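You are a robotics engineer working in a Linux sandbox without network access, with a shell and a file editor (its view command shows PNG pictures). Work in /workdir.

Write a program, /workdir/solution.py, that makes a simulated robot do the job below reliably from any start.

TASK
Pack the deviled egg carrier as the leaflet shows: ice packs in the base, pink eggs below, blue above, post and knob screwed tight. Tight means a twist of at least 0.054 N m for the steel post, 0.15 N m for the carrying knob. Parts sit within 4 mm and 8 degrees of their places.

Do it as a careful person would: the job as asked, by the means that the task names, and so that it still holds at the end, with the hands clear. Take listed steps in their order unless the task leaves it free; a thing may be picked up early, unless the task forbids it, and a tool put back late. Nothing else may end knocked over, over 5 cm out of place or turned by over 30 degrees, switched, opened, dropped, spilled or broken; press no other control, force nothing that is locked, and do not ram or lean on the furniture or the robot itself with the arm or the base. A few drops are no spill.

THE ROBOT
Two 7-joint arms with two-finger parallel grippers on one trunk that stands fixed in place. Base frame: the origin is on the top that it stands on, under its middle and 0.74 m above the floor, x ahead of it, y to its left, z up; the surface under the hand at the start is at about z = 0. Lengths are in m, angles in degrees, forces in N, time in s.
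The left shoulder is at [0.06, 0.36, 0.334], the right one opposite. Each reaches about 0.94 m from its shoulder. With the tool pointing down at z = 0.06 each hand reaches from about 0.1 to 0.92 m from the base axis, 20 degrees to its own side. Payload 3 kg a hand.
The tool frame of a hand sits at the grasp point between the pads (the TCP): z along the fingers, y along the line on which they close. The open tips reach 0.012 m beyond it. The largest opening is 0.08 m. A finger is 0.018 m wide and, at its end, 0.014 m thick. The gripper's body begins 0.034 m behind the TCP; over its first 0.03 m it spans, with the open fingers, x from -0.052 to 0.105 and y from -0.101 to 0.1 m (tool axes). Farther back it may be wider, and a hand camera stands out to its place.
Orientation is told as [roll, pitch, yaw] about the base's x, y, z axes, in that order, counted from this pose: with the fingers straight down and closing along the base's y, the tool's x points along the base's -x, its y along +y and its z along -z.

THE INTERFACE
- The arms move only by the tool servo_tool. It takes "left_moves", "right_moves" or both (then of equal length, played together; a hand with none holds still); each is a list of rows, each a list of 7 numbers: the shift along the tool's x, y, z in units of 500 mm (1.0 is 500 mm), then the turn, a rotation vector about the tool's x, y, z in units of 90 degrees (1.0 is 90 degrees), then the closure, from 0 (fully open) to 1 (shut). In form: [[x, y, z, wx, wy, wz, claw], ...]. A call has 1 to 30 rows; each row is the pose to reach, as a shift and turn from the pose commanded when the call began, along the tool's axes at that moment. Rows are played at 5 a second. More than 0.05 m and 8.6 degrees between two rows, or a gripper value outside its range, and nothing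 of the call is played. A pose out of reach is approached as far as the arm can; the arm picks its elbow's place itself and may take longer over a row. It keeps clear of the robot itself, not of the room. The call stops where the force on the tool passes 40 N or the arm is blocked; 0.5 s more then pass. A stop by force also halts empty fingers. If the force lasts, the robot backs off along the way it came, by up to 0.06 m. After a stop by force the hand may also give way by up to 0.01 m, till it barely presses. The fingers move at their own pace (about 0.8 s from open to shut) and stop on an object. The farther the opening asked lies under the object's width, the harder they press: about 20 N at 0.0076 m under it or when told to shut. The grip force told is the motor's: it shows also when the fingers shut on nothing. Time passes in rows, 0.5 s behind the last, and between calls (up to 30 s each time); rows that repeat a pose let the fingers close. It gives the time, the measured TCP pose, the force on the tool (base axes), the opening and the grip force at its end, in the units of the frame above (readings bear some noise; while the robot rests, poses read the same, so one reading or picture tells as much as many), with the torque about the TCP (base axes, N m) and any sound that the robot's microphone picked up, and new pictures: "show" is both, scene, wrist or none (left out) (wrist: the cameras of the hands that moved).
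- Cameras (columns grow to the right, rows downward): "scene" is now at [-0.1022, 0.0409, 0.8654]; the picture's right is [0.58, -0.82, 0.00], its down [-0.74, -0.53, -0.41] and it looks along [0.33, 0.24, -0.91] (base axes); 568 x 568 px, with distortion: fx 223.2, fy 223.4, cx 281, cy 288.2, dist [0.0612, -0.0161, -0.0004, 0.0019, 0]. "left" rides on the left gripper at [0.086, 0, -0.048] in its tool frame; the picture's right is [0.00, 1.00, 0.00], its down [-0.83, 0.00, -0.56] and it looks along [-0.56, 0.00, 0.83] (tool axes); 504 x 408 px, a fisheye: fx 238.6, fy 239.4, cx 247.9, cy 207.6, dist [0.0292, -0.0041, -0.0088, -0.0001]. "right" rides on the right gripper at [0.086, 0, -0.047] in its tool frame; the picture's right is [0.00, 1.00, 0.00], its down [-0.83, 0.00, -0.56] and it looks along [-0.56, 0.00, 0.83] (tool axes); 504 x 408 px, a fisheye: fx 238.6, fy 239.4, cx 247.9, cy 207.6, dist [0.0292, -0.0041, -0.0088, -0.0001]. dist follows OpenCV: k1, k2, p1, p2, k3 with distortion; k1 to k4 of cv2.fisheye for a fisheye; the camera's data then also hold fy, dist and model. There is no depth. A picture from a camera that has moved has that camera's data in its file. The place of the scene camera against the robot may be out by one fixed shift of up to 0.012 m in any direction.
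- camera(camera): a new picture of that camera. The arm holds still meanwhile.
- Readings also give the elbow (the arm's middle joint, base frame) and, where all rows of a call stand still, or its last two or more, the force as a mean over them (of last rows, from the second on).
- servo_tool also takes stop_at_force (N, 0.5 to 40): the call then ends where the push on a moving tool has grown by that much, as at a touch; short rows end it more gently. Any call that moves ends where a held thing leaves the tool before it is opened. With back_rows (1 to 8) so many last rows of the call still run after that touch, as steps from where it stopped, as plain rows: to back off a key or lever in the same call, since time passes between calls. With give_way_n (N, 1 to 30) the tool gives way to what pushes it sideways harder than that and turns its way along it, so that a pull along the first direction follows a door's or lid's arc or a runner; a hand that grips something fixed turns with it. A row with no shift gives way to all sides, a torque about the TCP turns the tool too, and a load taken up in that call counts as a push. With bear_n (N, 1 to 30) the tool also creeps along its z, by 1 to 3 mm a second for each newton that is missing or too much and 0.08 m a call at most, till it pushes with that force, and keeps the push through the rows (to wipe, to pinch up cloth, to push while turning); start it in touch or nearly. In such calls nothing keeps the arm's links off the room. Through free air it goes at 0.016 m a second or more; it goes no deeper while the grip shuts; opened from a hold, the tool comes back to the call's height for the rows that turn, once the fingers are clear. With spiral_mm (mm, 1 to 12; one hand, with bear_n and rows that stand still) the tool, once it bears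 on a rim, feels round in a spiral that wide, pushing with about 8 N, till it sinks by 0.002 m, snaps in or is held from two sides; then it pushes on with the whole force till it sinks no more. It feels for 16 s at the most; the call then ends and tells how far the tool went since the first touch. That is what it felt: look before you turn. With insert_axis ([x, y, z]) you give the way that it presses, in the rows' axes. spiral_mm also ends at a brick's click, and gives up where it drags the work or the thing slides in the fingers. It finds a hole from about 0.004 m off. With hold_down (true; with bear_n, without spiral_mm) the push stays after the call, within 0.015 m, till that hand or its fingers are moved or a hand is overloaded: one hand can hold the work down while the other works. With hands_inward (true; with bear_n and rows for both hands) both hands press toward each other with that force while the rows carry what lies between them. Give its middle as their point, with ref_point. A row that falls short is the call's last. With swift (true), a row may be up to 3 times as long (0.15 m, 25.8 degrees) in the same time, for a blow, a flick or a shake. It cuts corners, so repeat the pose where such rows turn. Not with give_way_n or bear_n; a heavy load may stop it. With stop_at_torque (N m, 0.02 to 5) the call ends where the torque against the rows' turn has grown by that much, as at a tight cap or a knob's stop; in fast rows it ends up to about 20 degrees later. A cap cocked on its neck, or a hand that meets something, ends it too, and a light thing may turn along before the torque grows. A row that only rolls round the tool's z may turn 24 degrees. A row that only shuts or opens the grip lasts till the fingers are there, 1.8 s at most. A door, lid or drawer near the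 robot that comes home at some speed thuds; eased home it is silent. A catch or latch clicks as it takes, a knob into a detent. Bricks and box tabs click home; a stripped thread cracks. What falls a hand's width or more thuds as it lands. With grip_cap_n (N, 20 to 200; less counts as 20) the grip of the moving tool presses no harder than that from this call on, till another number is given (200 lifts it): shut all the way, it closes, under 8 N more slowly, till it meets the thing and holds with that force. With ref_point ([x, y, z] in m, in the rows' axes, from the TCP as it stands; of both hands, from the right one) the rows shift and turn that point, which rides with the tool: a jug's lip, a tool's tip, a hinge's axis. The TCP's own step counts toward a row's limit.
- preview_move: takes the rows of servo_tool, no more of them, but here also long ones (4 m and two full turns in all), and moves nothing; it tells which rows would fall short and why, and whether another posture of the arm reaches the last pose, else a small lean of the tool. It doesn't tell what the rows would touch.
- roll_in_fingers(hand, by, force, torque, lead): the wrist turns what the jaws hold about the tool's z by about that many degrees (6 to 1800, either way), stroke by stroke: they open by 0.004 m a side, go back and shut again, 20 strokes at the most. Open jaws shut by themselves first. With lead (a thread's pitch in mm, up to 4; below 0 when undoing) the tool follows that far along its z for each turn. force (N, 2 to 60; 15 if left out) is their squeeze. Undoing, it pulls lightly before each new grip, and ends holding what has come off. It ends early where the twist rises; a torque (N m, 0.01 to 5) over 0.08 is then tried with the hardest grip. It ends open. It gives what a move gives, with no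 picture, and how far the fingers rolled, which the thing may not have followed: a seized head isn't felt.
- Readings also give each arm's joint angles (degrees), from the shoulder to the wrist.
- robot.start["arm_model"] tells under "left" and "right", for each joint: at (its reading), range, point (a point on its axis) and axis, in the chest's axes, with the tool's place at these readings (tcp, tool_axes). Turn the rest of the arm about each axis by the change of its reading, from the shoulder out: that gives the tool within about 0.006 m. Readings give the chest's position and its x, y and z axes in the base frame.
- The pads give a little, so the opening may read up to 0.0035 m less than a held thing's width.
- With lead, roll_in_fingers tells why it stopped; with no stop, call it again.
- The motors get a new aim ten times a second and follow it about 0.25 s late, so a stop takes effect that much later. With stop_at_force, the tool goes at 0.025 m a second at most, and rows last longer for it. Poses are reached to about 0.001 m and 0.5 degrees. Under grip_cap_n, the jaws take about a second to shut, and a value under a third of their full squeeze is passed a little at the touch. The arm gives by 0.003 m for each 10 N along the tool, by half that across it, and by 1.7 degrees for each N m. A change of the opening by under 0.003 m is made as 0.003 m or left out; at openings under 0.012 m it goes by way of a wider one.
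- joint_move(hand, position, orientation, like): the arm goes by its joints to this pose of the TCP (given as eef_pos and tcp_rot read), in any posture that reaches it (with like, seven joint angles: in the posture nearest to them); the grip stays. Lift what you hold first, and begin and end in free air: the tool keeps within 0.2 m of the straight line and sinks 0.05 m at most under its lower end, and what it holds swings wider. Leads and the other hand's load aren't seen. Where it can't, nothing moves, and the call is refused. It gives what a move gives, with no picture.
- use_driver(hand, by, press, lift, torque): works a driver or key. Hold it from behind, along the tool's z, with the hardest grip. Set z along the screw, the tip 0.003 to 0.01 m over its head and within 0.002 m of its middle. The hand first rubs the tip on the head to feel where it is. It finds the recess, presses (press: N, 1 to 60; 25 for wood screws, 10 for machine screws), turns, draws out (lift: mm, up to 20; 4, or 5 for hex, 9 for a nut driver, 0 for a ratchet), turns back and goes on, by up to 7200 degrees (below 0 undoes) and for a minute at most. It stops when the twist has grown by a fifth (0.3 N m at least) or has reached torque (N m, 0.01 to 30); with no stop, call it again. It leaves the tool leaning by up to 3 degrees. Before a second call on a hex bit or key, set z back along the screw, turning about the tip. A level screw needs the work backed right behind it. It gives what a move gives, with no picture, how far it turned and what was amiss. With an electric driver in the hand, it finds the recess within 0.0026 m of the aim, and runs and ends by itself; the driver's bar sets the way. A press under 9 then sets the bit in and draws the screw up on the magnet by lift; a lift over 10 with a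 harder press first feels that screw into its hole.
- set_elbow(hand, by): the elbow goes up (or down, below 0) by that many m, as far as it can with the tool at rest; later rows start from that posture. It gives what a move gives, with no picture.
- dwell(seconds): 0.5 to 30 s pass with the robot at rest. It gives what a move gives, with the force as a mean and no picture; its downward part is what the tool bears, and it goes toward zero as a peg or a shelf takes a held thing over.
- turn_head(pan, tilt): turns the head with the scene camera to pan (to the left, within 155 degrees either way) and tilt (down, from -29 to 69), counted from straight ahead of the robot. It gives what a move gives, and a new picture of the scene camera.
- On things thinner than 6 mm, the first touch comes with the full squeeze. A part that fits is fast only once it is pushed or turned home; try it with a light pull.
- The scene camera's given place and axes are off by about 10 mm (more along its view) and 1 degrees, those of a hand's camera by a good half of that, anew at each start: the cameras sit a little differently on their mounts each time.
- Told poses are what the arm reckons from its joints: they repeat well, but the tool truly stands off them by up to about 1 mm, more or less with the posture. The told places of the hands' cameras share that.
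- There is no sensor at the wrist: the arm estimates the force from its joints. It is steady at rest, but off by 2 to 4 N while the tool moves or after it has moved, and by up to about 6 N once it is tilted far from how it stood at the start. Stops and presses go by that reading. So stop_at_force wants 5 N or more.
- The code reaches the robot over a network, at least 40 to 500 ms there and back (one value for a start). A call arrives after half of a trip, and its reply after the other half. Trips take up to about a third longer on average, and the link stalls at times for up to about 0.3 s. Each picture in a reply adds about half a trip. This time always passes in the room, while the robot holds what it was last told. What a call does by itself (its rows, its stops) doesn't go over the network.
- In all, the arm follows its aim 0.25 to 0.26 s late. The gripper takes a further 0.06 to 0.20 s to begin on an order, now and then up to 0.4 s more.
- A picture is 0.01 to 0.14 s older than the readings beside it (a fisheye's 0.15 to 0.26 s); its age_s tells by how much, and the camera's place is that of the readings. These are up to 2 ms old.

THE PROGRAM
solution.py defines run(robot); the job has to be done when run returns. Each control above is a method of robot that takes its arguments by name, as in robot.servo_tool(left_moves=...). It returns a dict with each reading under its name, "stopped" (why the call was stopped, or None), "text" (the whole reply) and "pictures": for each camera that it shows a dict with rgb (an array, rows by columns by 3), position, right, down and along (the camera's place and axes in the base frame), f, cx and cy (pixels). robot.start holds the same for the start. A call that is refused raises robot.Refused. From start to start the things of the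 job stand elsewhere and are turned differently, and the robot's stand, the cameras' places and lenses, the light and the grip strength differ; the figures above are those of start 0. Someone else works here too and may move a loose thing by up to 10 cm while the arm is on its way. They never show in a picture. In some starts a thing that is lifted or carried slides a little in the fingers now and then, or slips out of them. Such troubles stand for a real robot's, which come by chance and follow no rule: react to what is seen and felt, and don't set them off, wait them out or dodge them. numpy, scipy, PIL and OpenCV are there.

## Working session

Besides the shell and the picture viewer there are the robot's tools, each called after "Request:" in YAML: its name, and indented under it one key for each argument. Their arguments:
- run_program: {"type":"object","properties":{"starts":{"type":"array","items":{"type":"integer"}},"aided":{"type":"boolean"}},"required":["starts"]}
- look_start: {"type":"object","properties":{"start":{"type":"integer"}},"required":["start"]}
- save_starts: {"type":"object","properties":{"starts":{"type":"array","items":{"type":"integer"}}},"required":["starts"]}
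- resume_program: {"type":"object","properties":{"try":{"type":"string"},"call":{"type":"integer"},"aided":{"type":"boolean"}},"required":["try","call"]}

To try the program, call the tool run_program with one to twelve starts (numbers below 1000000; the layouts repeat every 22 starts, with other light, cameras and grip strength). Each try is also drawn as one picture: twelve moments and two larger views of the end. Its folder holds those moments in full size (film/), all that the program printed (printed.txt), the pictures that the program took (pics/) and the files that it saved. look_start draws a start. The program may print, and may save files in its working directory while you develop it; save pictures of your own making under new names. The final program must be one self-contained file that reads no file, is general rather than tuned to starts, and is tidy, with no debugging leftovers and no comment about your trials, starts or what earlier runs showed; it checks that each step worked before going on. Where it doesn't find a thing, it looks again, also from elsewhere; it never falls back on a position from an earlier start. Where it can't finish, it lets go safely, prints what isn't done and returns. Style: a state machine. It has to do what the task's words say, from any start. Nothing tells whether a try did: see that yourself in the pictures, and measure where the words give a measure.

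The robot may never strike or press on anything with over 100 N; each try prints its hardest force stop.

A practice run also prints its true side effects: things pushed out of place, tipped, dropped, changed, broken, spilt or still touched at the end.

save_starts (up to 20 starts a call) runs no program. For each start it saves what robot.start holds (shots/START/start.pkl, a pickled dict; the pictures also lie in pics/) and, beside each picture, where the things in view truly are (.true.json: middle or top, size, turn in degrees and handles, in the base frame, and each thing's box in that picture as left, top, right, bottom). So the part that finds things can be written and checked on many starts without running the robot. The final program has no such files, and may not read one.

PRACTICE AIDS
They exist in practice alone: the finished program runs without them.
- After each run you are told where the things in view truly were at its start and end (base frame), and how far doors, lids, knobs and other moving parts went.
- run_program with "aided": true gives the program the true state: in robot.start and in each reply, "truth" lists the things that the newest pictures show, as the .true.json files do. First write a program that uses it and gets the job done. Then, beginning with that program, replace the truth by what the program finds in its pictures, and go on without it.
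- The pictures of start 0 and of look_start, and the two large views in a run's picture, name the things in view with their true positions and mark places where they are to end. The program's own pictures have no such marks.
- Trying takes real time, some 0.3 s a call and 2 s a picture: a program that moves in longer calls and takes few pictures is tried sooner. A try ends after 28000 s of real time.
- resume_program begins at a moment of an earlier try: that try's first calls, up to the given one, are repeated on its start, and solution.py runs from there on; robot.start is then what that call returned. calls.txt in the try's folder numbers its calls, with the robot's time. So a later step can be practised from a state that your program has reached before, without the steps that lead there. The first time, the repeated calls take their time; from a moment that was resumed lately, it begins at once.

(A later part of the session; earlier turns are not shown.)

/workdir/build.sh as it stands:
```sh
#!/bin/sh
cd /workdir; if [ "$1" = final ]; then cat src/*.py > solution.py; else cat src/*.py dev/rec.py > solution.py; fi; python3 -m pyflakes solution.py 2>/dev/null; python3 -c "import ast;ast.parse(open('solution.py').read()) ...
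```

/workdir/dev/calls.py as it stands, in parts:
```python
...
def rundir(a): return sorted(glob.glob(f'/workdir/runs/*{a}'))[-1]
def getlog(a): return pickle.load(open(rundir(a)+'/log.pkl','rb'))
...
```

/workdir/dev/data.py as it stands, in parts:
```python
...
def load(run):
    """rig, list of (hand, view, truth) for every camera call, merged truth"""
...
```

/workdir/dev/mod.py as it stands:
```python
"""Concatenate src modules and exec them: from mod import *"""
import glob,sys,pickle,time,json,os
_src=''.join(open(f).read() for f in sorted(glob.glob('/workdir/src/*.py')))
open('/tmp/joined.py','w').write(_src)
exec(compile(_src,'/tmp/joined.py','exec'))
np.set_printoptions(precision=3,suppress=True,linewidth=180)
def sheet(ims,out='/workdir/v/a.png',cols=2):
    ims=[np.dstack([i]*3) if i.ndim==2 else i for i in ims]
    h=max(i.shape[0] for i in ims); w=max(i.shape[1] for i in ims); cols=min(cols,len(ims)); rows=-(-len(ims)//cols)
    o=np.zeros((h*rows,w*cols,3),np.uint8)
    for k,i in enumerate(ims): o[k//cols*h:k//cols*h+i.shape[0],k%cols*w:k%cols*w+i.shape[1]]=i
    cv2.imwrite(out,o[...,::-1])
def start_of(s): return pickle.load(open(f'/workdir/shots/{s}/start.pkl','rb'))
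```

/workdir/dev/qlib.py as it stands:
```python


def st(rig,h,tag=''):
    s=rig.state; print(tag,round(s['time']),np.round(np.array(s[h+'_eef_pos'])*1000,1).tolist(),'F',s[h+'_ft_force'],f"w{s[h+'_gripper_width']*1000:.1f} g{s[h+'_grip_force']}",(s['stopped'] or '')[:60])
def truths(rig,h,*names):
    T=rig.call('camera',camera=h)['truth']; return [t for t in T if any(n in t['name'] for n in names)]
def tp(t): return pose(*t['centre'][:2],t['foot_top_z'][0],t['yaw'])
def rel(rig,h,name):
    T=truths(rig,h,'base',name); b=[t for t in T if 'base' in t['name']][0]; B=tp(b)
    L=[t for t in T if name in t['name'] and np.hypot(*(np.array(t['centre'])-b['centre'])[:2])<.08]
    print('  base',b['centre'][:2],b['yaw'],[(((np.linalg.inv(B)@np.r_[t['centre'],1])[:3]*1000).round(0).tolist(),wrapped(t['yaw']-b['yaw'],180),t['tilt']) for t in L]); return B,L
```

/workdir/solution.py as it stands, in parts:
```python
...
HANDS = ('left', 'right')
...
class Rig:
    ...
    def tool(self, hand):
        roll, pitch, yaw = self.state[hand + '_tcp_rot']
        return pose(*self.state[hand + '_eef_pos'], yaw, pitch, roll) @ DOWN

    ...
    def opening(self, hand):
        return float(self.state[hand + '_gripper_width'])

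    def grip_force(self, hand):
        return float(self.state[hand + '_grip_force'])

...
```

```bash
cd /workdir; for s in 0 7; do echo == $s; grep -v "not found\|no way is found" runs/031_start$s/notes.txt | cut -c1-130; done
```

```text
== 0
  28    44 s  PLAN left ice pack at [0.47  0.419 0.   ] lean 0 width 0.029 cost 3.3 
  42    76 s  trouble in put: the ice pack does not go down into its place
  75   131 s  PLAN left ice pack at [0.471 0.419 0.   ] lean 0 width 0.029 cost 2.8 
  89   160 s  trouble in put: the ice pack does not go down into its place
 122   215 s  PLAN left ice pack at [0.472 0.42  0.   ] lean 0 width 0.029 cost 2.9 
 138   250 s  trouble in put: the ice pack does not go down into its place
 174   311 s  PLAN left ice pack at [0.471 0.42  0.   ] lean 0 width 0.029 cost 2.8 
 190   348 s  trouble in put: the ice pack does not go down into its place
 226   410 s  PLAN left ice pack at [0.472 0.42  0.   ] lean 0 width 0.029 cost 2.8 
 245   449 s  ice pack let go 7.0 mm short
 246   449 s     off by [-0.2 -2.1  1.7] mm, turned -2.0, tilted 2.9
 246   449 s  PLAN left ice pack at [0.415 0.417 0.   ] lean 0 width 0.029 cost 2.9 
 263   478 s  trouble in put: the ice pack does not go down into its place
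 297   536 s  PLAN left ice pack at [0.415 0.417 0.   ] lean 0 width 0.029 cost 3.1 
 316   574 s  ice pack let go 5.0 mm short
 317   574 s     off by [-5.3  2.7  0.4] mm, turned -0.4, tilted 0.7
 317   574 s  PLAN left blue egg at [0.42  0.537 0.   ] lean 0 width 0.054 cost 1.2 to [0.475 0.765]
 333   598 s  blue egg (moved) let go 1.5 mm short
 334   598 s  PLAN left base at [0.297 0.43  0.001] lean 20 width 0.024 cost 0.7 to [0.41 0.45]
 349   618 s  base (moved) let go 3.4 mm short
 350   618 s  PLAN left tray at [0.425 0.265 0.001] lean 0 width 0.021 cost 0.2 
 356   634 s  ice pack pressed, 0.2 mm short
 358   637 s  PLAN left tray at [0.425 0.265 0.001] lean 0 width 0.021 cost 0.2 
 365   657 s  ice pack pressed, -0.1 mm short
 367   659 s  PLAN left tray at [0.425 0.265 0.001] lean 0 width 0.021 cost 0.2 
 384   699 s  trouble in put: a part stays caught on an edge
 418   753 s  PLAN left tray at [0.423 0.266 0.001] lean 0 width 0.021 cost 0.2 
 439   807 s  lower tray let go 1.2 mm short
 440   807 s     off by [0.1 0.8 3.3] mm, turned 0.1, tilted 0.1
 440   807 s  PLAN left pink egg at [0.297 0.647 0.011] lean 0 width 0.041 cost 1.3 
 456   831 s  pink egg let go 0.0 mm short
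 457   831 s     off by [-1.9  2.2  1.4] mm, turned -0.8, tilted 2.4
 457   831 s  PLAN left pink egg at [0.382 0.609 0.011] lean 0 width 0.041 cost 0.8 
 471   853 s  pink egg let go 0.1 mm short
 472   853 s     off by [0.5 0.3 1.3] mm, turned 1.7, tilted 1.5
 472   853 s  PLAN left pink egg at [0.311 0.766 0.   ] lean 0 width 0.041 cost 1.1 
 480   866 s  trouble in take: the pink egg has slipped out of the fingers
 508   911 s  PLAN left pink egg at [0.313 0.768 0.   ] lean 0 width 0.041 cost 1.1 
 526   945 s  pink egg let go 0.4 mm short
 527   945 s     off by [0.8 1.  0. ] mm, turned 0.3, tilted 1.6
 527   945 s  PLAN left pink egg at [0.074 0.569 0.   ] lean 30 width 0.041 cost 2.5 
 535   958 s  trouble in take: the pink egg has slipped out of the fingers
 563  1004 s  PLAN left pink egg at [0.074 0.569 0.   ] lean 30 width 0.041 cost 2.5 
 581  1037 s  pink egg let go 0.1 mm short
 582  1037 s     off by [ 0.2  1.5 -0.1] mm, turned -3.6, tilted 0.5
 582  1037 s  PLAN left post at [0.237 0.074 0.004] lean 0 width 0.011 cost 0.4 
 598  1063 s  post let go -1.4 mm short
 605  1118 s     None
 608  1155 s     the twist at the wrist rose to the torque asked for
 612  1160 s  post turned tight, twist 0.19 N m
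 616  1165 s  PLAN left tray at [0.182 0.204 0.   ] lean 24 width 0.021 cost 4.2 
 632  1194 s  upper tray let go 0.1 mm short
 633  1194 s  trouble in check: the base is not where it was
1031  1917 s  not done: upper tray, blue egg, blue egg, blue egg, blue egg, cover, knob
== 7
  27    46 s  PLAN right ice pack at [ 0.134  0.119 -0.   ] lean 15 width 0.029 cost 1.1 
  42    79 s  ice pack let go 1.2 mm short
  43    79 s     off by [-0.4 -0.1  0.4] mm, turned -0.3, tilted 1.1
  43    79 s  PLAN right ice pack at [ 0.474  0.146 -0.   ] lean 12 width 0.029 cost 1.8 
  59   102 s  ice pack let go 2.9 mm short
  60   102 s     off by [-8.3 -0.8  2.2] mm, turned 2.3, tilted 1.1
  60   102 s  PLAN right pink egg at [0.417 0.252 0.009] lean 3 width 0.054 cost 2.8 to [0.475 0.165]
  75   126 s  pink egg (moved) let go 0.8 mm short
  76   126 s  PLAN left blue egg at [0.152 0.248 0.   ] lean 45 width 0.054 cost 3.4 to [0.145 0.   ]
  97   163 s  blue egg (moved) let go 0.5 mm short
  98   163 s  PLAN right tray at [ 0.433 -0.043  0.001] lean 0 width 0.021 cost 0.2 
 108   190 s  ice pack pressed, -0.3 mm short
 110   192 s  PLAN right tray at [ 0.433 -0.043  0.001] lean 0 width 0.021 cost 0.2 
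 118   220 s  trouble in press: a part stays caught on an edge
 147   270 s  PLAN right tray at [ 0.434 -0.043  0.   ] lean 0 width 0.021 cost 0.2 
 156   305 s  trouble in press: a part stays caught on an edge
 185   356 s  PLAN right tray at [ 0.434 -0.043  0.   ] lean 0 width 0.021 cost 0.2 
 194   392 s  trouble in press: a part stays caught on an edge
 223   441 s  PLAN left pink egg at [0.41  0.096 0.   ] lean 0 width 0.041 cost 0.4 to [0.475 0.09 ]
 238   473 s  pink egg (moved) let go 0.4 mm short
 239   473 s  PLAN right pink egg at [ 0.475  0.09  -0.   ] lean 0 width 0.041 cost 0.3 to [ 0.535 -0.15 ]
 256   502 s  pink egg (moved) let go 0.1 mm short
 257   502 s  PLAN right pink egg at [0.477 0.164 0.   ] lean 30 width 0.041 cost 2.0 to [ 0.355 -0.135]
 273   536 s  pink egg (moved) let go 0.2 mm short
 274   536 s  PLAN right base at [ 0.301  0.147 -0.001] lean 0 width 0.024 cost 0.2 to [0.36 0.15]
 289   559 s  base (moved) let go 1.2 mm short
 290   559 s  PLAN right tray at [ 0.434 -0.043  0.   ] lean 0 width 0.021 cost 0.2 
 299   591 s  trouble in press: a part stays caught on an edge
 329   644 s  PLAN left tray at [ 0.433 -0.043  0.   ] lean 0 width 0.021 cost 0.2 
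 339   684 s  ice pack pressed, 0.1 mm short
 341   687 s  PLAN right tray at [ 0.433 -0.043  0.   ] lean 0 width 0.021 cost 0.2 
 362   734 s  lower tray let go 1.5 mm short
 363   734 s     off by [0.8 0.8 1.7] mm, turned 0.1, tilted 0.0
 363   734 s  PLAN right pink egg at [ 0.535 -0.151  0.   ] lean 0 width 0.041 cost 0.5 
 378   759 s  pink egg let go -0.4 mm short
 379   759 s     off by [ 0.2  0.3 -0.2] mm, turned -0.5, tilted 0.4
 379   759 s  PLAN left pink egg at [0.423 0.519 0.   ] lean 0 width 0.041 cost 1.3 
 396   790 s  pink egg let go 0.4 mm short
 397   790 s     off by [ 0.8  0.7 -0.3] mm, turned -0.9, tilted 0.3
 397   790 s  PLAN right pink egg at [ 0.354 -0.138  0.   ] lean 30 width 0.041 cost 1.8 
 414   819 s  pink egg let go -0.3 mm short
 415   819 s     off by [-0.5 -0.4 -0.6] mm, turned 0.0, tilted 0.1
 415   819 s  PLAN left pink egg at [0.31  0.496 0.   ] lean 15 width 0.054 cost 2.4 
 432   850 s  trouble in put: the pink egg has slipped out of the fingers
 459   899 s  PLAN left pink egg at [0.311 0.499 0.   ] lean 15 width 0.054 cost 2.5 
 473   927 s  trouble in take: the pink egg has slipped out of the fingers
 501   976 s  PLAN left pink egg at [ 0.31   0.496 -0.001] lean 5 width 0.042 cost 3.5 to [0.475 0.48 ]
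 520  1013 s  pink egg (moved) let go 1.0 mm short
 521  1013 s  PLAN left pink egg at [0.481 0.479 0.   ] lean 0 width 0.041 cost 0.6 
 537  1037 s  pink egg let go 0.0 mm short
 538  1037 s     off by [ 2.9  1.1 -2.5] mm, turned -3.3, tilted 9.5
 538  1037 s  PLAN left post at [ 0.262 -0.172  0.004] lean 0 width 0.011 cost 0.6 
 552  1061 s  post let go -0.6 mm short
 561  1124 s     None
 564  1160 s     the twist at the wrist rose to the torque asked for
 568  1167 s  post turned tight, twist 0.32 N m
 572  1171 s  PLAN right tray at [ 0.269 -0.037  0.001] lean 12 width 0.021 cost 1.5 
 588  1201 s  upper tray let go -2.3 mm short
 589  1201 s  trouble in check: the base is not where it was
 990  1967 s  not done: upper tray, blue egg, blue egg, blue egg, blue egg, cover, knob
```

```bash
cd /workdir && export OMP_NUM_THREADS=1; python3 dev/calls.py 031_start0 39 42 | cut -c1-200; python3 dev/calls.py 031_start0 239 244 | cut -c1-200;  python3 dev/fits.py 031_start0 "s1 put"; python3 dev/calls.py 031_start0 476 480 | cut -c1-200; python3 dev/calls.py 031_start0 532 535 | cut -c1-200;  python3 dev/calls.py 031_start7 420 432 | cut -c1-200; python3 dev/calls.py 031_start7 466 473 | cut -c1-200
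```

```text
39 72 joint l  p [331.0, 458.3, 81.6] [-15.0, -0.2, 91.2] F [-0.5, 0.6, 0.0] w29.6 g19.6  
40 72 servo l 1r [2, 4, -1] w0  p [326.7, 455.9, 81.6] [-15.2, 0.0, 89.8] F [1.2, 0.9, -0.7] w29.6 g20.4  
41 75 servo l 4r [0, 13, 48] w0 stop7.0 p [325.8, 455.6, 39.6] [-14.7, 0.0, 90.3] F [-0.1, -0.9, 1.5] w29.6 g20.4 stopped in row 4 (left hand): the force on the tool changed by as much 
42 76 servo l 1r [0, 1, 8] w0 stop7.0 p [325.7, 455.8, 39.2] [-14.7, 0.0, 90.3] F [-0.3, -1.0, 1.0] w29.6 g20.0 stopped in row 1 (left hand): the force on the tool changed by as much 
239 cam
240 441 servo l 1r [2, -5, 1] w0  p [275.2, 454.6, 79.3] [14.8, -0.7, 91.0] F [-2.7, 3.2, -3.5] w29.6 g19.8  
241 444 servo l 4r [0, -13, 48] w0 stop7.0 p [275.4, 455.0, 36.8] [14.9, -0.7, 91.0] F [-0.9, 0.8, -2.3] w29.6 g20.5 stopped in row 4 (left hand): the force on the tool changed by as much 
242 445 servo l 1r [0, -2, 7] w0 stop7.0 p [275.3, 454.8, 36.1] [14.8, -0.7, 91.0] F [-0.3, 0.1, -1.3] w29.6 g20.0 stopped in row 1 (left hand): the force on the tool changed by as much 
243 446 servo l 1r [0, 0, 0] w34  p [275.4, 454.9, 36.0] [15.2, -0.5, 91.0] F [0.2, 0.9, -2.2] w34.6 g0.1  
244 448 servo l 4r [0, 0, -30] w34  p [283.5, 454.7, 65.3] [15.2, -0.4, 91.0] F [-0.2, 0.3, -3.1] w34.6 g0.1  
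  1 c38 s1 put         base      guess [  1.8  -0.0   0.3] yaw  -0.0 tilt  0.0/ 0.0 | out [ -0.1   5.8   0.3] yaw  -0.6 tilt  0.0/ 0.0
  2 c38 s1 put    held ice pack  guess [  0.4   1.4   2.8] yaw  -1.3 tilt 14.6/14.0 | out [  0.6   2.5   2.7] yaw  -1.0 tilt 14.6/14.0
  5 c85 s1 put         base      guess [  1.1  -0.5   0.5] yaw   0.2 tilt  0.0/ 0.0 | out [  0.2   5.5   0.5] yaw  -0.6 tilt  0.0/ 0.0
  6 c85 s1 put    held ice pack  guess [ -0.8   1.5   1.8] yaw  -1.1 tilt 14.6/14.0 | out [  0.6   2.3   2.6] yaw  -0.6 tilt 14.6/14.0
  9 c135 s1 put         base      guess [  1.2  -0.6   0.6] yaw   0.2 tilt  0.0/ 0.0 | out [ -0.5  -4.8   0.6] yaw   0.5 tilt  0.0/ 0.0
 10 c135 s1 put    held ice pack  guess [  0.9   0.6   1.6] yaw  -0.8 tilt 14.9/15.0 | out [  0.7   0.8   3.6] yaw  -0.3 tilt 14.9/15.0
 13 c187 s1 put         base      guess [  1.7  -0.3   0.7] yaw   0.4 tilt  0.0/ 0.0 | out [ -0.3  -5.1   0.7] yaw   0.2 tilt  0.0/ 0.0
 14 c187 s1 put    held ice pack  guess [ -0.1   1.1   0.4] yaw  -0.4 tilt 15.1/15.0 | out [  0.4   1.0   3.4] yaw   0.0 tilt 15.1/15.0
 17 c239 s1 put         base      guess [  1.5  -0.7   0.8] yaw   0.2 tilt  0.0/ 0.0 | out [ -0.4  -5.1   0.8] yaw   0.5 tilt  0.0/ 0.0
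 18 c239 s1 put    held ice pack  guess [  0.2   0.6   0.0] yaw  -1.0 tilt 15.0/15.0 | out [  0.1   0.5   3.2] yaw  -0.5 tilt 15.0/15.0
476 860 joint l  p [314.8, 765.3, 55.1] [0.0, -0.1, -41.6] F [0.7, 0.8, -0.5] w53.8 g0.0  
477 862 servo l 3r [0, 0, 35] w54 stop7.0 p [314.4, 765.6, 19.8] [0.0, -0.1, -41.1] F [0.5, -0.4, 0.9] w53.8 g0.2  
478 864 servo l 1r [0, 0, 0] w34  p [314.4, 765.6, 20.0] [0.0, -0.1, -41.1] F [0.4, -0.1, 1.3] w36.1 g2.2  
479 865 servo l 4r [0, 0, -40] w34  p [314.2, 765.3, 48.4] [0.2, -0.1, -41.1] F [-1.0, 1.8, -2.1] w33.3 g1.2 stopped in row 3 (left hand): the held thing left the tool; the comman 
480 866 servo l 1r [0, 0, 0] w30  p [314.1, 765.2, 48.2] [0.1, -0.1, -41.1] F [-0.5, 1.4, -1.8] w29.8 g0.1  
532 954 servo l 3r [0, 0, 35] w54 stop7.0 p [76.9, 569.7, 20.2] [0.2, 30.4, 59.0] F [2.2, 0.5, 1.9] w53.8 g0.0  
533 955 servo l 1r [0, 0, 0] w34  p [77.0, 569.7, 20.1] [0.2, 30.3, 59.0] F [2.4, 1.0, 2.0] w35.9 g2.2  
534 956 servo l 5r [20, 0, -35] w34  p [76.9, 569.4, 46.5] [0.1, 30.2, 59.0] F [1.4, 0.2, -1.1] w34.0 g0.1 stopped in row 4 (left hand): the held thing left the tool; the comman 
535 958 servo l 1r [0, 0, 0] w31  p [77.0, 569.5, 46.7] [0.2, 30.2, 59.0] F [1.4, 0.3, -0.6] w31.0 g0.0  
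420 831 joint l  p [324.0, 482.8, 92.3] [0.2, 15.0, -43.4] F [1.1, 0.5, -0.2] w67.2 g0.0  
421 cam
422 832 joint l  p [317.0, 490.5, 53.4] [0.2, 15.1, -42.3] F [0.6, 1.8, -0.4] w67.2 g0.0  
423 835 servo l 3r [0, 0, 34] w67 stop7.0 p [311.7, 496.7, 20.3] [-0.2, 14.7, -42.0] F [0.7, 1.5, -0.1] w67.2 g0.0  
424 836 servo l 1r [0, 0, 0] w48  p [311.7, 496.7, 20.4] [-0.2, 14.7, -42.0] F [0.7, 1.6, -0.1] w47.9 g1.9  
425 837 servo l 1r [0, 0, 0] w45  p [311.7, 496.7, 20.4] [-0.2, 14.7, -42.0] F [0.6, 1.5, -0.1] w38.4 g11.5 stopped in row 1 (left hand): the held thing left the tool; the comman 
426 839 servo l 5r [10, 0, -39] w45  p [311.3, 496.7, 60.2] [-0.2, 14.7, -42.0] F [1.4, 0.7, -1.8] w44.9 g2.1  
427 840 servo l 1r [0, 0, 0] w42  p [311.5, 496.7, 59.9] [-0.2, 14.7, -42.0] F [1.4, 0.6, -2.1] w35.9 g12.1 stopped in row 1 (left hand): the held thing left the tool; the comman 
428 843 joint l  p [391.0, 111.5, 139.7] [-0.1, 15.1, -5.8] F [1.8, 0.4, -0.7] w41.6 g0.2  
429 845 joint l  p [390.5, 110.9, 99.8] [-0.1, 15.1, -5.9] F [1.0, -0.1, 1.6] w41.6 g0.0  
430 847 servo l 1r [0, 0, 0] w38  p [390.6, 110.9, 99.8] [-0.1, 15.1, -5.9] F [1.0, -0.1, 1.6] w38.4 g0.0  
431 848 servo l 1r [0, 0, 0] w35  p [390.6, 111.0, 99.8] [-0.1, 15.1, -5.9] F [1.0, -0.1, 1.6] w35.5 g0.1  
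432 850 servo l 1r [0, 0, 0] w32  p [390.6, 110.9, 99.8] [-0.1, 15.1, -5.9] F [1.0, -0.2, 1.6] w31.5 g0.1  
466 917 servo l 3r [0, 0, 35] w67 stop7.0 p [311.9, 498.3, 19.5] [-0.1, 15.0, -37.7] F [1.8, 0.4, 0.0] w67.4 g0.0  
467 919 servo l 1r [0, 0, 0] w48  p [311.9, 498.3, 19.7] [-0.1, 15.0, -37.7] F [2.2, 0.2, 0.1] w47.5 g0.1  
468 920 servo l 1r [0, 0, 0] w44  p [311.9, 498.2, 19.6] [-0.1, 15.0, -37.7] F [2.2, 0.1, 0.1] w43.3 g1.5 stopped in row 1 (left hand): the held thing left the tool; the comman 
469 921 servo l 1r [0, 0, 0] w41  p [312.0, 498.2, 19.6] [-0.1, 15.0, -37.7] F [2.1, 0.2, 0.1] w40.9 g2.1 stopped in row 1 (left hand): the held thing left the tool; the comman 
470 923 servo l 1r [0, 0, 0] w38  p [312.0, 498.2, 19.6] [-0.1, 15.0, -37.7] F [2.0, 0.4, 1.1] w33.0 g14.4 stopped in row 1 (left hand): the held thing left the tool; the comman 
471 925 servo l 5r [10, 0, -39] w38  p [311.4, 498.7, 59.5] [0.0, 14.9, -37.7] F [0.4, 0.4, -1.3] w37.6 g0.0  
472 926 servo l 1r [0, 0, 0] w34  p [311.4, 498.7, 59.5] [0.0, 14.9, -37.7] F [0.4, 0.5, -1.3] w34.7 g0.1  
473 927 servo l 1r [0, 0, 0] w31  p [311.4, 498.7, 59.4] [0.0, 14.9, -37.7] F [0.4, 0.5, -1.3] w31.5 g0.0  
```

```bash
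cd /workdir && cat > dev/eggs.py <<'E'
import sys; sys.path.insert(0,'/workdir/dev')
from calls import *
for name in sys.argv[1:]:
    log=getlog(name); notes=pickle.load(open(rundir(name)+'/dev.pkl','rb'))['notes']
    for (i,n),(j,_) in zip(notes,notes[1:]):
        if 'PLAN' in n and ' egg' in n:
            h=n.split()[3]; out=[]; last=None; on=False; t=0
            for c in range(i+1,j+1):
                m,k,r=log[c]
                if isinstance(r,str) or m=='camera': continue
                w,g=r[h+'_gripper_width']*1000,r[h+'_grip_force']; ask=(1-k[h+'_moves'][-1][6])*80 if h+'_moves' in k else last
                if last and ask and ask<last-1 and r[h+'_eef_pos'][2]<.05: on=True
                if on and ask>last+1: break
                if on: out.append((f'>{ask:.1f}({r["time"]-t:.1f}s):' if abs(ask-last)>.2 else '')+f"{w:.1f}/{g}"+('!' if 'left the tool' in (r['stopped'] or '') else ''))
                last=ask; t=r['time']
            print(name[4:],i,h[0],'l'+n.split('lean ')[1].split()[0],' '.join(out[:6]),'SLIP' if 'slip' in _ else '')
E
python3 dev/eggs.py 031_start0 031_start7 031_start18 031_start2
```

```text
start0 317 l l0 >47.5(1.2s):48.6/2.3 48.5/1.7 >45.3(1.0s):46.2/3.1 46.0/3.0 46.0/3.1 46.0/3.4 
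start0 440 l l0 >34.5(1.2s):35.5/2.5 35.5/2.4 35.5/1.9 >32.3(1.1s):33.6/4.1 33.6/4.0 33.6/4.5 
start0 457 l l0 >34.5(1.2s):35.9/2.7 35.7/2.4 35.7/2.4 35.7/1.9 35.7/2.6 
start0 472 l l0 >34.5(1.1s):36.1/2.2 33.3/1.2! >30.1(1.0s):29.8/0.1 SLIP
start0 508 l l0 >34.5(1.8s):35.2/1.3 >32.0(1.0s):32.9/3.5 32.9/2.6 32.9/3.3 32.9/2.7 32.9/3.8 
start0 527 l l30 >34.5(1.2s):35.9/2.2 34.0/0.1! >30.8(1.4s):31.0/0.0 SLIP
start0 563 l l30 >34.5(1.3s):35.2/2.1 >32.0(1.0s):33.3/4.3 33.1/4.0 33.1/3.8 33.1/3.7 33.1/4.3 
start7 60 r l3 >47.5(1.4s):46.2/3.1! 46.4/3.0 46.4/2.6 46.4/2.7 46.4/2.9 46.4/2.4 
start7 76 l l45 >47.5(1.3s):46.0/2.2! 46.0/3.5 46.0/3.6 46.0/2.9 46.0/3.2 46.0/3.2 
start7 223 l l0 >34.5(1.2s):34.9/3.0 35.1/2.9 35.1/3.6 35.1/3.3 35.1/3.1 
start7 239 r l0 >34.5(1.5s):34.0/4.1! 34.0/3.9 34.0/3.8 34.0/3.7 34.0/4.1 34.0/3.7 
start7 257 r l30 >34.5(1.1s):35.1/2.7 35.1/3.1 35.1/2.6 35.1/3.3 35.1/3.2 35.1/3.0 
start7 363 r l0 >34.5(1.4s):35.1/2.7 35.1/2.6 35.1/2.6 35.1/3.0 35.1/2.6 35.1/2.6 
start7 379 l l0 >34.5(1.4s):35.3/2.7 35.3/3.0 35.3/2.9 35.3/2.7 35.3/3.0 35.3/2.7 
start7 397 r l30 >34.5(1.4s):35.1/2.9 35.1/3.0 35.1/3.2 35.1/3.0 35.1/2.6 35.1/3.6 
start7 415 l l15 >47.5(1.3s):47.9/1.9 >44.7(1.2s):38.4/11.5! 44.9/2.1 >41.7(1.3s):35.9/12.1! 41.6/0.2 41.6/0.0 SLIP
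start7 459 l l15 >47.5(1.8s):47.5/0.1 >44.3(1.3s):43.3/1.5! >41.1(1.4s):40.9/2.1! >37.9(1.3s):33.0/14.4! 37.6/0.0 >34.4(1.4s):34.7/0.1 SLIP
start7 501 l l5 >35.5(1.5s):35.1/4.8 34.9/4.1! 34.9/4.1 34.9/4.1 34.9/4.4 34.9/4.7 
start7 521 l l0 >34.5(1.6s):33.4/4.2! 33.4/4.0 33.4/4.8 33.4/4.3 33.4/4.5 33.4/5.0 
start18 169 r l0 >34.5(1.3s):34.9/2.8 34.9/2.8 35.1/3.0 34.9/2.3 34.9/2.7 
start18 186 l l0 >34.5(1.2s):35.1/2.1 >31.9(1.1s):32.5/6.2 32.5/6.1 32.5/5.9 32.5/5.9 32.5/5.7 
start18 205 l l45 >34.5(1.1s):35.1/2.4 35.2/2.3 35.2/2.6 35.2/2.6 35.2/2.5 35.2/2.8 
start18 221 l l30 >47.5(1.4s):47.7/2.0! >44.5(1.1s):44.7/4.0 44.7/4.2 44.7/4.5 44.7/4.2 44.7/4.0 
start2 130 l l0 >34.5(1.1s):35.3/3.0 35.3/2.4 35.3/2.1 >32.1(1.0s):33.3/4.6 33.3/4.7 33.3/4.7 
start2 147 l l0 >34.5(1.0s):35.7/2.5 35.7/2.0 >32.5(0.9s):33.6/5.0 33.6/5.0 33.6/5.3 33.6/4.8 
start2 164 l l30 >34.5(2.1s):29.7/11.2! 34.7/0.1 >31.5(1.4s):31.8/0.0 SLIP
start2 200 l l30 >34.5(1.0s):35.0/2.8 34.3/2.5! 34.3/2.3 34.3/1.9 34.3/2.6 34.3/2.2 
start2 221 l l15  
start2 261 l l15  
start2 300 l l15  
start2 339 l l45 >47.5(1.0s):48.3/2.4 48.3/1.8 >45.1(1.1s):45.8/3.4 45.8/3.2 45.8/3.1 45.8/3.4 
start2 358 l l0 >34.5(1.7s):29.7/10.5! 34.3/0.1 >31.1(1.4s):31.1/0.0 SLIP
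start2 395 l l0 >34.5(1.1s):35.0/1.4 >31.8(1.0s):32.2/2.9 32.2/2.5 32.2/3.3 32.2/2.8 32.2/3.3 
```

```bash
cd /workdir && python3 dev/calls.py 031_start2 134 137 | cut -c1-150; cat > dev/q2.py <<'E'
def probe(packer):
    rig=packer.rig; h=min(HANDS,key=lambda h:rig.tool(h)[2,3]); C=lambda w:1-w/80
    def call(rows,**k):
        t=rig.state['time']; r=rig.call('servo_tool',**{h+'_moves':rows},**k); return f"{rig.opening(h)*1000:.1f}/{rig.grip_force(h)}{'!' if r['stopped'] else ''}({rig.state['time']-t:.1f})"
    def dwell():
        rig.call('dwell',seconds=1.); return f"{rig.opening(h)*1000:.1f}/{rig.grip_force(h)}"
    row=lambda w,z=0:[0,0,z,0,0,0,C(w)]
    for name,steps in (('A36',[[row(36)]]),('A34.5',[[row(34.5)]]),('A33',[[row(33)]]),('B',[[row(36.7)],[row(33.5)]]),('D',[[row(33.5,.0006)]+[row(33.5)]*4]),('E',[[row(w) for w in (46.3,43.1,39.9,36.7,33.5)]])):
        out=[]
        for n in range(6):
            call([row(54)]); out.append(' '.join(call(s) for s in steps)+' '+dwell())
        print(name,' | '.join(out))
E
./build.sh; cat dev/qlib.py dev/q2.py >> solution.py
```

```text
134 226 joint l  p [468.9, 666.9, 64.4] [0.0, -0.1, 16.4] F [0.0, -1.0, 1.8] w54.2 g0.0  
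135 228 servo l 3r [0, 0, 35] w54 stop7.0 p [469.5, 666.4, 29.1] [0.0, -0.1, 16.4] F [1.6, -0.5, 0.7] w54.2 g0.1  
136 229 servo l 1r [0, 0, 0] w34  p [469.5, 666.3, 29.2] [0.0, -0.1, 16.4] F [1.6, -0.6, 0.9] w35.3 g3.0  
137 231 servo l 4r [0, 0, -40] w34  p [469.6, 666.1, 69.6] [-0.1, 0.1, 16.4] F [1.0, -0.2, -0.6] w35.3 g2.4  
1935 solution.py
```

Request:
resume_program:
  try: "031_start2"
  call: 135
  aided: true

```text
start 2: the program ran to its end; ended at 386 s after 117 calls; force stops 0; side effects: dc pink4 broken; dc pink4 is still touched; picture: runs/032_start2/film.png
truly, at the start (base frame, m): carrier base middle [0.301, 0.44, 0.017], turned -91.0 degrees; ice pack middle [0.419, 0.423, 0.01], turned -95.0 degrees; ice pack middle [0.472, 0.421, 0.01], turned -91.0 degrees; egg tray middle [0.262, 0.26, 0.021], turned -77.0 degrees; pink deviled egg middle [0.162, 0.439, 0.016], turned 90.0 degrees; pink deviled egg middle [0.173, 0.528, 0.016], turned 75.0 degrees; pink deviled egg middle [0.521, 0.769, 0.016], turned 178.0 degrees; pink deviled egg middle [0.468, 0.667, 0.026], turned -164.0 degrees; egg tray middle [0.421, 0.267, 0.021], turned -90.0 degrees; blue deviled egg middle [0.087, 0.586, 0.016], turned -25.0 degrees; blue deviled egg middle [0.244, 0.655, 0.026], turned -43.0 degrees; blue deviled egg middle [0.294, 0.787, 0.016], turned -104.0 degrees; blue deviled egg middle [0.392, 0.572, 0.026], turned 45.0 degrees; clear cover middle [0.467, 0.051, 0.054], turned 119.0 degrees; steel post middle [0.245, 0.06, 0.066], turned -76.0 degrees; carrying knob middle [0.118, 0.176, 0.017], turned 164.0 degrees
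truly, at the end (base frame, m): carrier base middle [0.411, 0.451, 0.017], turned -84.0 degrees; egg tray middle [0.262, 0.26, 0.021], turned -77.0 degrees; pink deviled egg middle [0.162, 0.439, 0.016], turned 90.0 degrees; pink deviled egg middle [0.521, 0.769, 0.016], turned 178.0 degrees; pink deviled egg middle [0.468, 0.666, 0.026], turned -164.0 degrees; egg tray middle [0.411, 0.451, 0.049], turned -83.0 degrees; blue deviled egg middle [0.392, 0.572, 0.026], turned 45.0 degrees; clear cover middle [0.467, 0.051, 0.054], turned 119.0 degrees; steel post middle [0.245, 0.06, 0.066], turned -76.0 degrees; carrying knob middle [0.118, 0.176, 0.017], turned 164.0 degrees; serving board middle [0.352, 0.63, 0.005], turned -90.0 degrees; leaflet middle [0.619, 0.428, 0.133], turned -90.0 degrees
A36 36.0/2.2(1.4) 36.0/1.7 | 36.7/2.3(1.0) 36.7/1.9 | 36.7/1.7(1.3) 36.7/1.7 | 36.4/2.2(1.1) 36.4/2.0 | 36.0/2.6!(1.7) 36.0/2.6 | 36.7/2.3(1.3) 36.7/2.1
A34.5 35.0/3.0(1.6) 35.0/2.9 | 35.0/4.1(1.0) 34.7/1.2 | 35.3/1.2(1.0) 35.0/0.9 | 34.3/1.5!(1.6) 34.3/1.4 | 34.7/1.4(1.1) 34.7/1.0 | 34.3/2.7(1.0) 33.9/1.7
A33 33.9/1.8(1.0) 33.9/1.7 | 33.6/2.6(1.2) 33.6/1.5 | 33.3/2.3(1.2) 33.3/2.1 | 33.3/2.8(1.1) 33.3/1.7 | 33.9/2.0(1.1) 33.9/2.2 | 33.6/1.6(1.3) 33.6/1.5
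B 36.7/0.4(1.0) 33.6/1.8(1.1) 33.6/1.4 | 36.7/0.8(1.3) 33.6/2.1(1.0) 33.3/2.2 | 36.7/0.7(1.2) 33.3/2.0!(1.3) 33.3/1.5 | 36.7/0.8(1.0) 33.3/1.7!(1.3) 33.3/2.4 | 36.7/0.6(1.1) 33.3/1.6!(1.3) 33.3/2.0 | 36.7/0.1(1.0) 33.3/1.8!(1.3) 33.3/1.6
D 33.9/1.0(2.0) 33.9/2.0 | 28.3/10.5!(1.3) 33.9/1.2 | 31.5/2.7!(1.2) 33.3/0.0 | 33.9/1.1(2.0) 33.9/1.4 | 33.3/1.8!(1.5) 33.3/1.4 | 33.9/0.9(2.1) 33.9/1.1
E 33.3/1.4!(2.3) 33.3/1.4 | 33.3/1.3!(2.1) 33.3/1.8 | 33.9/1.1(2.1) 33.6/1.2 | 32.9/5.6(2.1) 33.9/1.4 | 33.3/1.2!(2.3) 33.3/1.3 | 33.3/2.0(1.8) 33.3/1.9
calls 118 real 278 cpu 1
```

```bash
cd /workdir && python3 - <<'E'
import pickle,numpy as np
for s in (0,7,18,2):
    log=pickle.load(open(f'runs/031_start{s}/log.pkl','rb'))
    d=[(b[2]['time']-a[2]['time']) for a,b in zip(log,log[1:]) if b[0]=='camera' and isinstance(a[2],dict) and 'time' in b[2]]
    print(s,np.median(d), max(x[2].get('left_grip_force',0) for x in log if isinstance(x[2],dict)),max(x[2].get('right_grip_force',0) for x in log if isinstance(x[2],dict)))
E
cat > dev/q2.py <<'E'
def probe(packer):
    rig=packer.rig; h=min(HANDS,key=lambda h:rig.tool(h)[2,3]); C=lambda w:1-w/80
    row=lambda w,z=0:[0,0,z,0,0,0,C(w)]
    def call(rows,**k):
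        t=rig.state['time']; r=rig.call('servo_tool',**{h+'_moves':rows},**k); return f"{rig.opening(h)*1000:.1f}/{rig.grip_force(h)}{'!' if r['stopped'] else ''}({rig.state['time']-t:.1f})"
    def dwell():
        rig.call('dwell',seconds=.5); return f"{rig.opening(h)*1000:.1f}/{rig.grip_force(h)}"
    r=rig.call('preview_move',**{h+'_moves':[row(54)]}); print(list(r),r['text'][:200])
    for w in (37.5,37,36.5,36,35.5):
        out=[]
        for n in range(8):
            call([row(54)]); out.append(call([row(w)])+' '+dwell()+' '+dwell())
        print(w,' | '.join(out))
    for k in range(3):
        out=[]
        for w0 in (80,70,60,50,42)*2:
            call([row(w0,-.004)]); out.append(f'{w0}:'+call([row(34.5,.004)]+[row(34.5,.004)]*k)+' '+dwell()+' '+dwell())
        print(k,' | '.join(out))
E
./build.sh; cat dev/qlib.py dev/q2.py >> solution.py
```

```text
0 nan 20.7 0.3
7 nan 32.0 32.7
18 nan 42.6 42.4
2 nan 23.7 23.4
1935 solution.py
numpy/_core/fromnumeric.py:3860: RuntimeWarning: Mean of empty slice.
  return _methods._mean(a, axis=axis, dtype=dtype,
numpy/_core/_methods.py:144: RuntimeWarning: invalid value encountered in scalar divide
  ret = ret.dtype.type(ret / rcount)
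```

Request:
resume_program:
  try: "031_start2"
  call: 135
  aided: true

```text
start 2: the program ran to its end; ended at 558 s after 284 calls; force stops 0; side effects: dc pink4 broken; dc pink4 is still touched; picture: runs/033_start2/film.png
truly, at the start (base frame, m): carrier base middle [0.301, 0.44, 0.017], turned -91.0 degrees; ice pack middle [0.419, 0.423, 0.01], turned -95.0 degrees; ice pack middle [0.472, 0.421, 0.01], turned -91.0 degrees; egg tray middle [0.262, 0.26, 0.021], turned -77.0 degrees; pink deviled egg middle [0.162, 0.439, 0.016], turned 90.0 degrees; pink deviled egg middle [0.173, 0.528, 0.016], turned 75.0 degrees; pink deviled egg middle [0.521, 0.769, 0.016], turned 178.0 degrees; pink deviled egg middle [0.468, 0.667, 0.026], turned -164.0 degrees; egg tray middle [0.421, 0.267, 0.021], turned -90.0 degrees; blue deviled egg middle [0.087, 0.586, 0.016], turned -25.0 degrees; blue deviled egg middle [0.244, 0.655, 0.026], turned -43.0 degrees; blue deviled egg middle [0.294, 0.787, 0.016], turned -104.0 degrees; blue deviled egg middle [0.392, 0.572, 0.026], turned 45.0 degrees; clear cover middle [0.467, 0.051, 0.054], turned 119.0 degrees; steel post middle [0.245, 0.06, 0.066], turned -76.0 degrees; carrying knob middle [0.118, 0.176, 0.017], turned 164.0 degrees
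truly, at the end (base frame, m): carrier base middle [0.411, 0.451, 0.017], turned -84.0 degrees; egg tray middle [0.262, 0.26, 0.021], turned -77.0 degrees; pink deviled egg middle [0.162, 0.439, 0.016], turned 90.0 degrees; pink deviled egg middle [0.521, 0.769, 0.016], turned 178.0 degrees; pink deviled egg middle [0.47, 0.667, 0.026], turned -165.0 degrees; egg tray middle [0.411, 0.451, 0.049], turned -83.0 degrees; blue deviled egg middle [0.392, 0.572, 0.026], turned 45.0 degrees; clear cover middle [0.467, 0.051, 0.054], turned 119.0 degrees; steel post middle [0.245, 0.06, 0.066], turned -76.0 degrees; carrying knob middle [0.118, 0.176, 0.017], turned 164.0 degrees; serving board middle [0.352, 0.63, 0.005], turned -90.0 degrees; leaflet middle [0.619, 0.428, 0.133], turned -90.0 degrees
/0.9 | 37.8/1.8(1.2) 37.4/1.2 37.4/0.9 | 38.1/0.9(1.3) 38.1/0.8 38.1/0.9 | 37.4/1.5!(1.5) 37.4/1.4 37.4/1.7 | 38.1/1.7(1.2) 37.8/1.4 37.8/0.8 | 37.4/1.9!(1.6) 37.4/1.2 37.4/1.2 | 37.8/0.8(1.0) 37.8/0.5 37.8/1.8 | 37.1/1.8!(1.4) 37.1/1.3 37.1/1.7
37 37.4/1.5(1.1) 37.4/1.3 37.4/1.3 | 31.1/9.0!(1.4) 37.1/1.3 37.1/0.7 | 37.4/1.2(1.2) 37.4/1.3 37.4/0.6 | 36.4/2.2!(1.3) 36.4/1.1 36.4/1.3 | 36.4/2.0(1.1) 36.0/1.7 36.0/1.1 | 31.5/9.3!(1.5) 37.1/1.1 37.1/0.2 | 37.4/0.8(1.5) 37.4/1.0 37.4/0.5 | 37.4/0.6(1.7) 37.4/1.1 37.4/0.3
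36.5 36.7/1.1(1.1) 36.7/1.5 36.7/1.0 | 36.4/1.3(1.0) 36.4/1.1 36.4/0.4 | 36.7/1.0(1.3) 36.7/0.9 36.7/0.9 | 34.7/2.4!(1.3) 35.3/18.3 36.7/1.1 | 36.0/1.6!(1.4) 36.0/1.2 36.0/1.1 | 36.7/1.8(1.0) 36.4/1.2 36.4/1.1 | 36.7/1.4(1.0) 36.7/0.8 36.7/1.0 | 36.0/1.2!(1.2) 36.0/1.0 36.0/1.2
36 36.4/0.8(1.3) 36.4/0.4 36.4/0.2 | 36.0/0.7!(1.4) 36.0/1.4 36.0/1.5 | 36.7/1.0(1.1) 36.4/1.0 36.4/0.9 | 35.7/1.6!(1.4) 35.7/1.1 35.7/1.1 | 36.4/1.3(1.3) 36.4/0.9 36.4/1.3 | 36.0/0.9(1.0) 36.0/1.1 36.0/1.5 | 36.4/0.9(1.1) 36.4/0.8 36.4/0.6 | 35.7/1.4!(1.5) 35.7/2.0 35.7/1.3
35.5 31.1/12.3!(1.7) 36.0/1.2 35.7/1.4 | 34.7/1.1(1.5) 34.7/0.7 34.7/1.7 | 35.3/1.9(1.0) 35.0/1.8 35.0/1.2 | 35.3/1.8(1.1) 35.0/1.4 35.0/1.6 | 35.7/1.1(1.0) 35.7/0.6 35.7/1.0 | 36.0/1.0(1.3) 36.0/0.9 36.0/1.0 | 35.0/1.4!(1.4) 35.0/1.0 35.0/1.2 | 35.7/1.4(1.1) 35.3/1.0 35.3/0.5
0 80:35.0/2.3(1.3) 34.7/1.1 34.7/1.5 | 70:35.0/8.0(1.4) 34.3/0.8 34.7/1.5 | 60:35.0/0.8(1.4) 35.0/0.7 35.0/1.2 | 50:33.9/1.8!(1.4) 33.9/1.6 33.9/1.7 | 42:33.9/1.4!(1.4) 33.9/1.5 33.9/1.2 | 80:35.0/0.4(1.3) 34.7/0.8 34.7/1.2 | 70:33.9/1.8!(1.4) 33.9/1.0 33.9/1.0 | 60:34.7/1.1!(1.6) 34.7/1.1 34.7/0.8 | 50:35.0/0.9(1.4) 35.0/1.0 35.0/0.5 | 42:33.9/1.8!(1.4) 33.9/1.6 33.9/1.6
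1 80:35.0/2.0(1.1) 34.7/0.3 34.7/0.8 | 70:35.3/1.6(1.0) 34.7/0.1 29.0/9.4 | 60:34.7/1.6(1.1) 34.7/1.4 34.7/1.1 | 50:35.0/1.3(1.0) 35.0/1.0 35.0/0.2 | 42:34.3/1.8(1.1) 33.9/1.6 33.9/2.0 | 80:35.0/3.1(1.1) 34.3/1.0 34.3/1.1 | 70:35.0/1.8(1.1) 34.7/0.9 34.7/0.9 | 60:32.5/2.2!(1.4) 34.7/1.1 34.7/1.3 | 50:35.0/1.4(1.0) 35.0/0.9 35.0/0.8 | 42:34.3/2.0(1.1) 33.9/1.4 33.9/1.5
2 80:34.7/1.8(1.2) 34.7/0.9 34.7/1.6 | 70:35.0/0.9(1.3) 35.0/1.1 35.0/0.8 | 60:34.3/1.6!(1.5) 34.3/1.3 34.3/1.2 | 50:34.7/1.1(1.3) 34.7/1.2 34.7/1.8 | 42:32.5/3.0!(1.3) 34.7/2.6 35.0/1.0 | 80:35.0/1.7(1.3) 34.7/0.5 34.7/1.5 | 70:34.3/1.7!(1.4) 33.9/1.4 33.9/1.4 | 60:34.7/1.4(1.3) 34.7/0.7 34.7/0.4 | 50:35.3/1.2(1.2) 35.0/1.3 30.1/11.3 | 42:35.0/1.1(1.3) 35.0/1.3 35.0/0.7
calls 285 real 536 cpu 1
```

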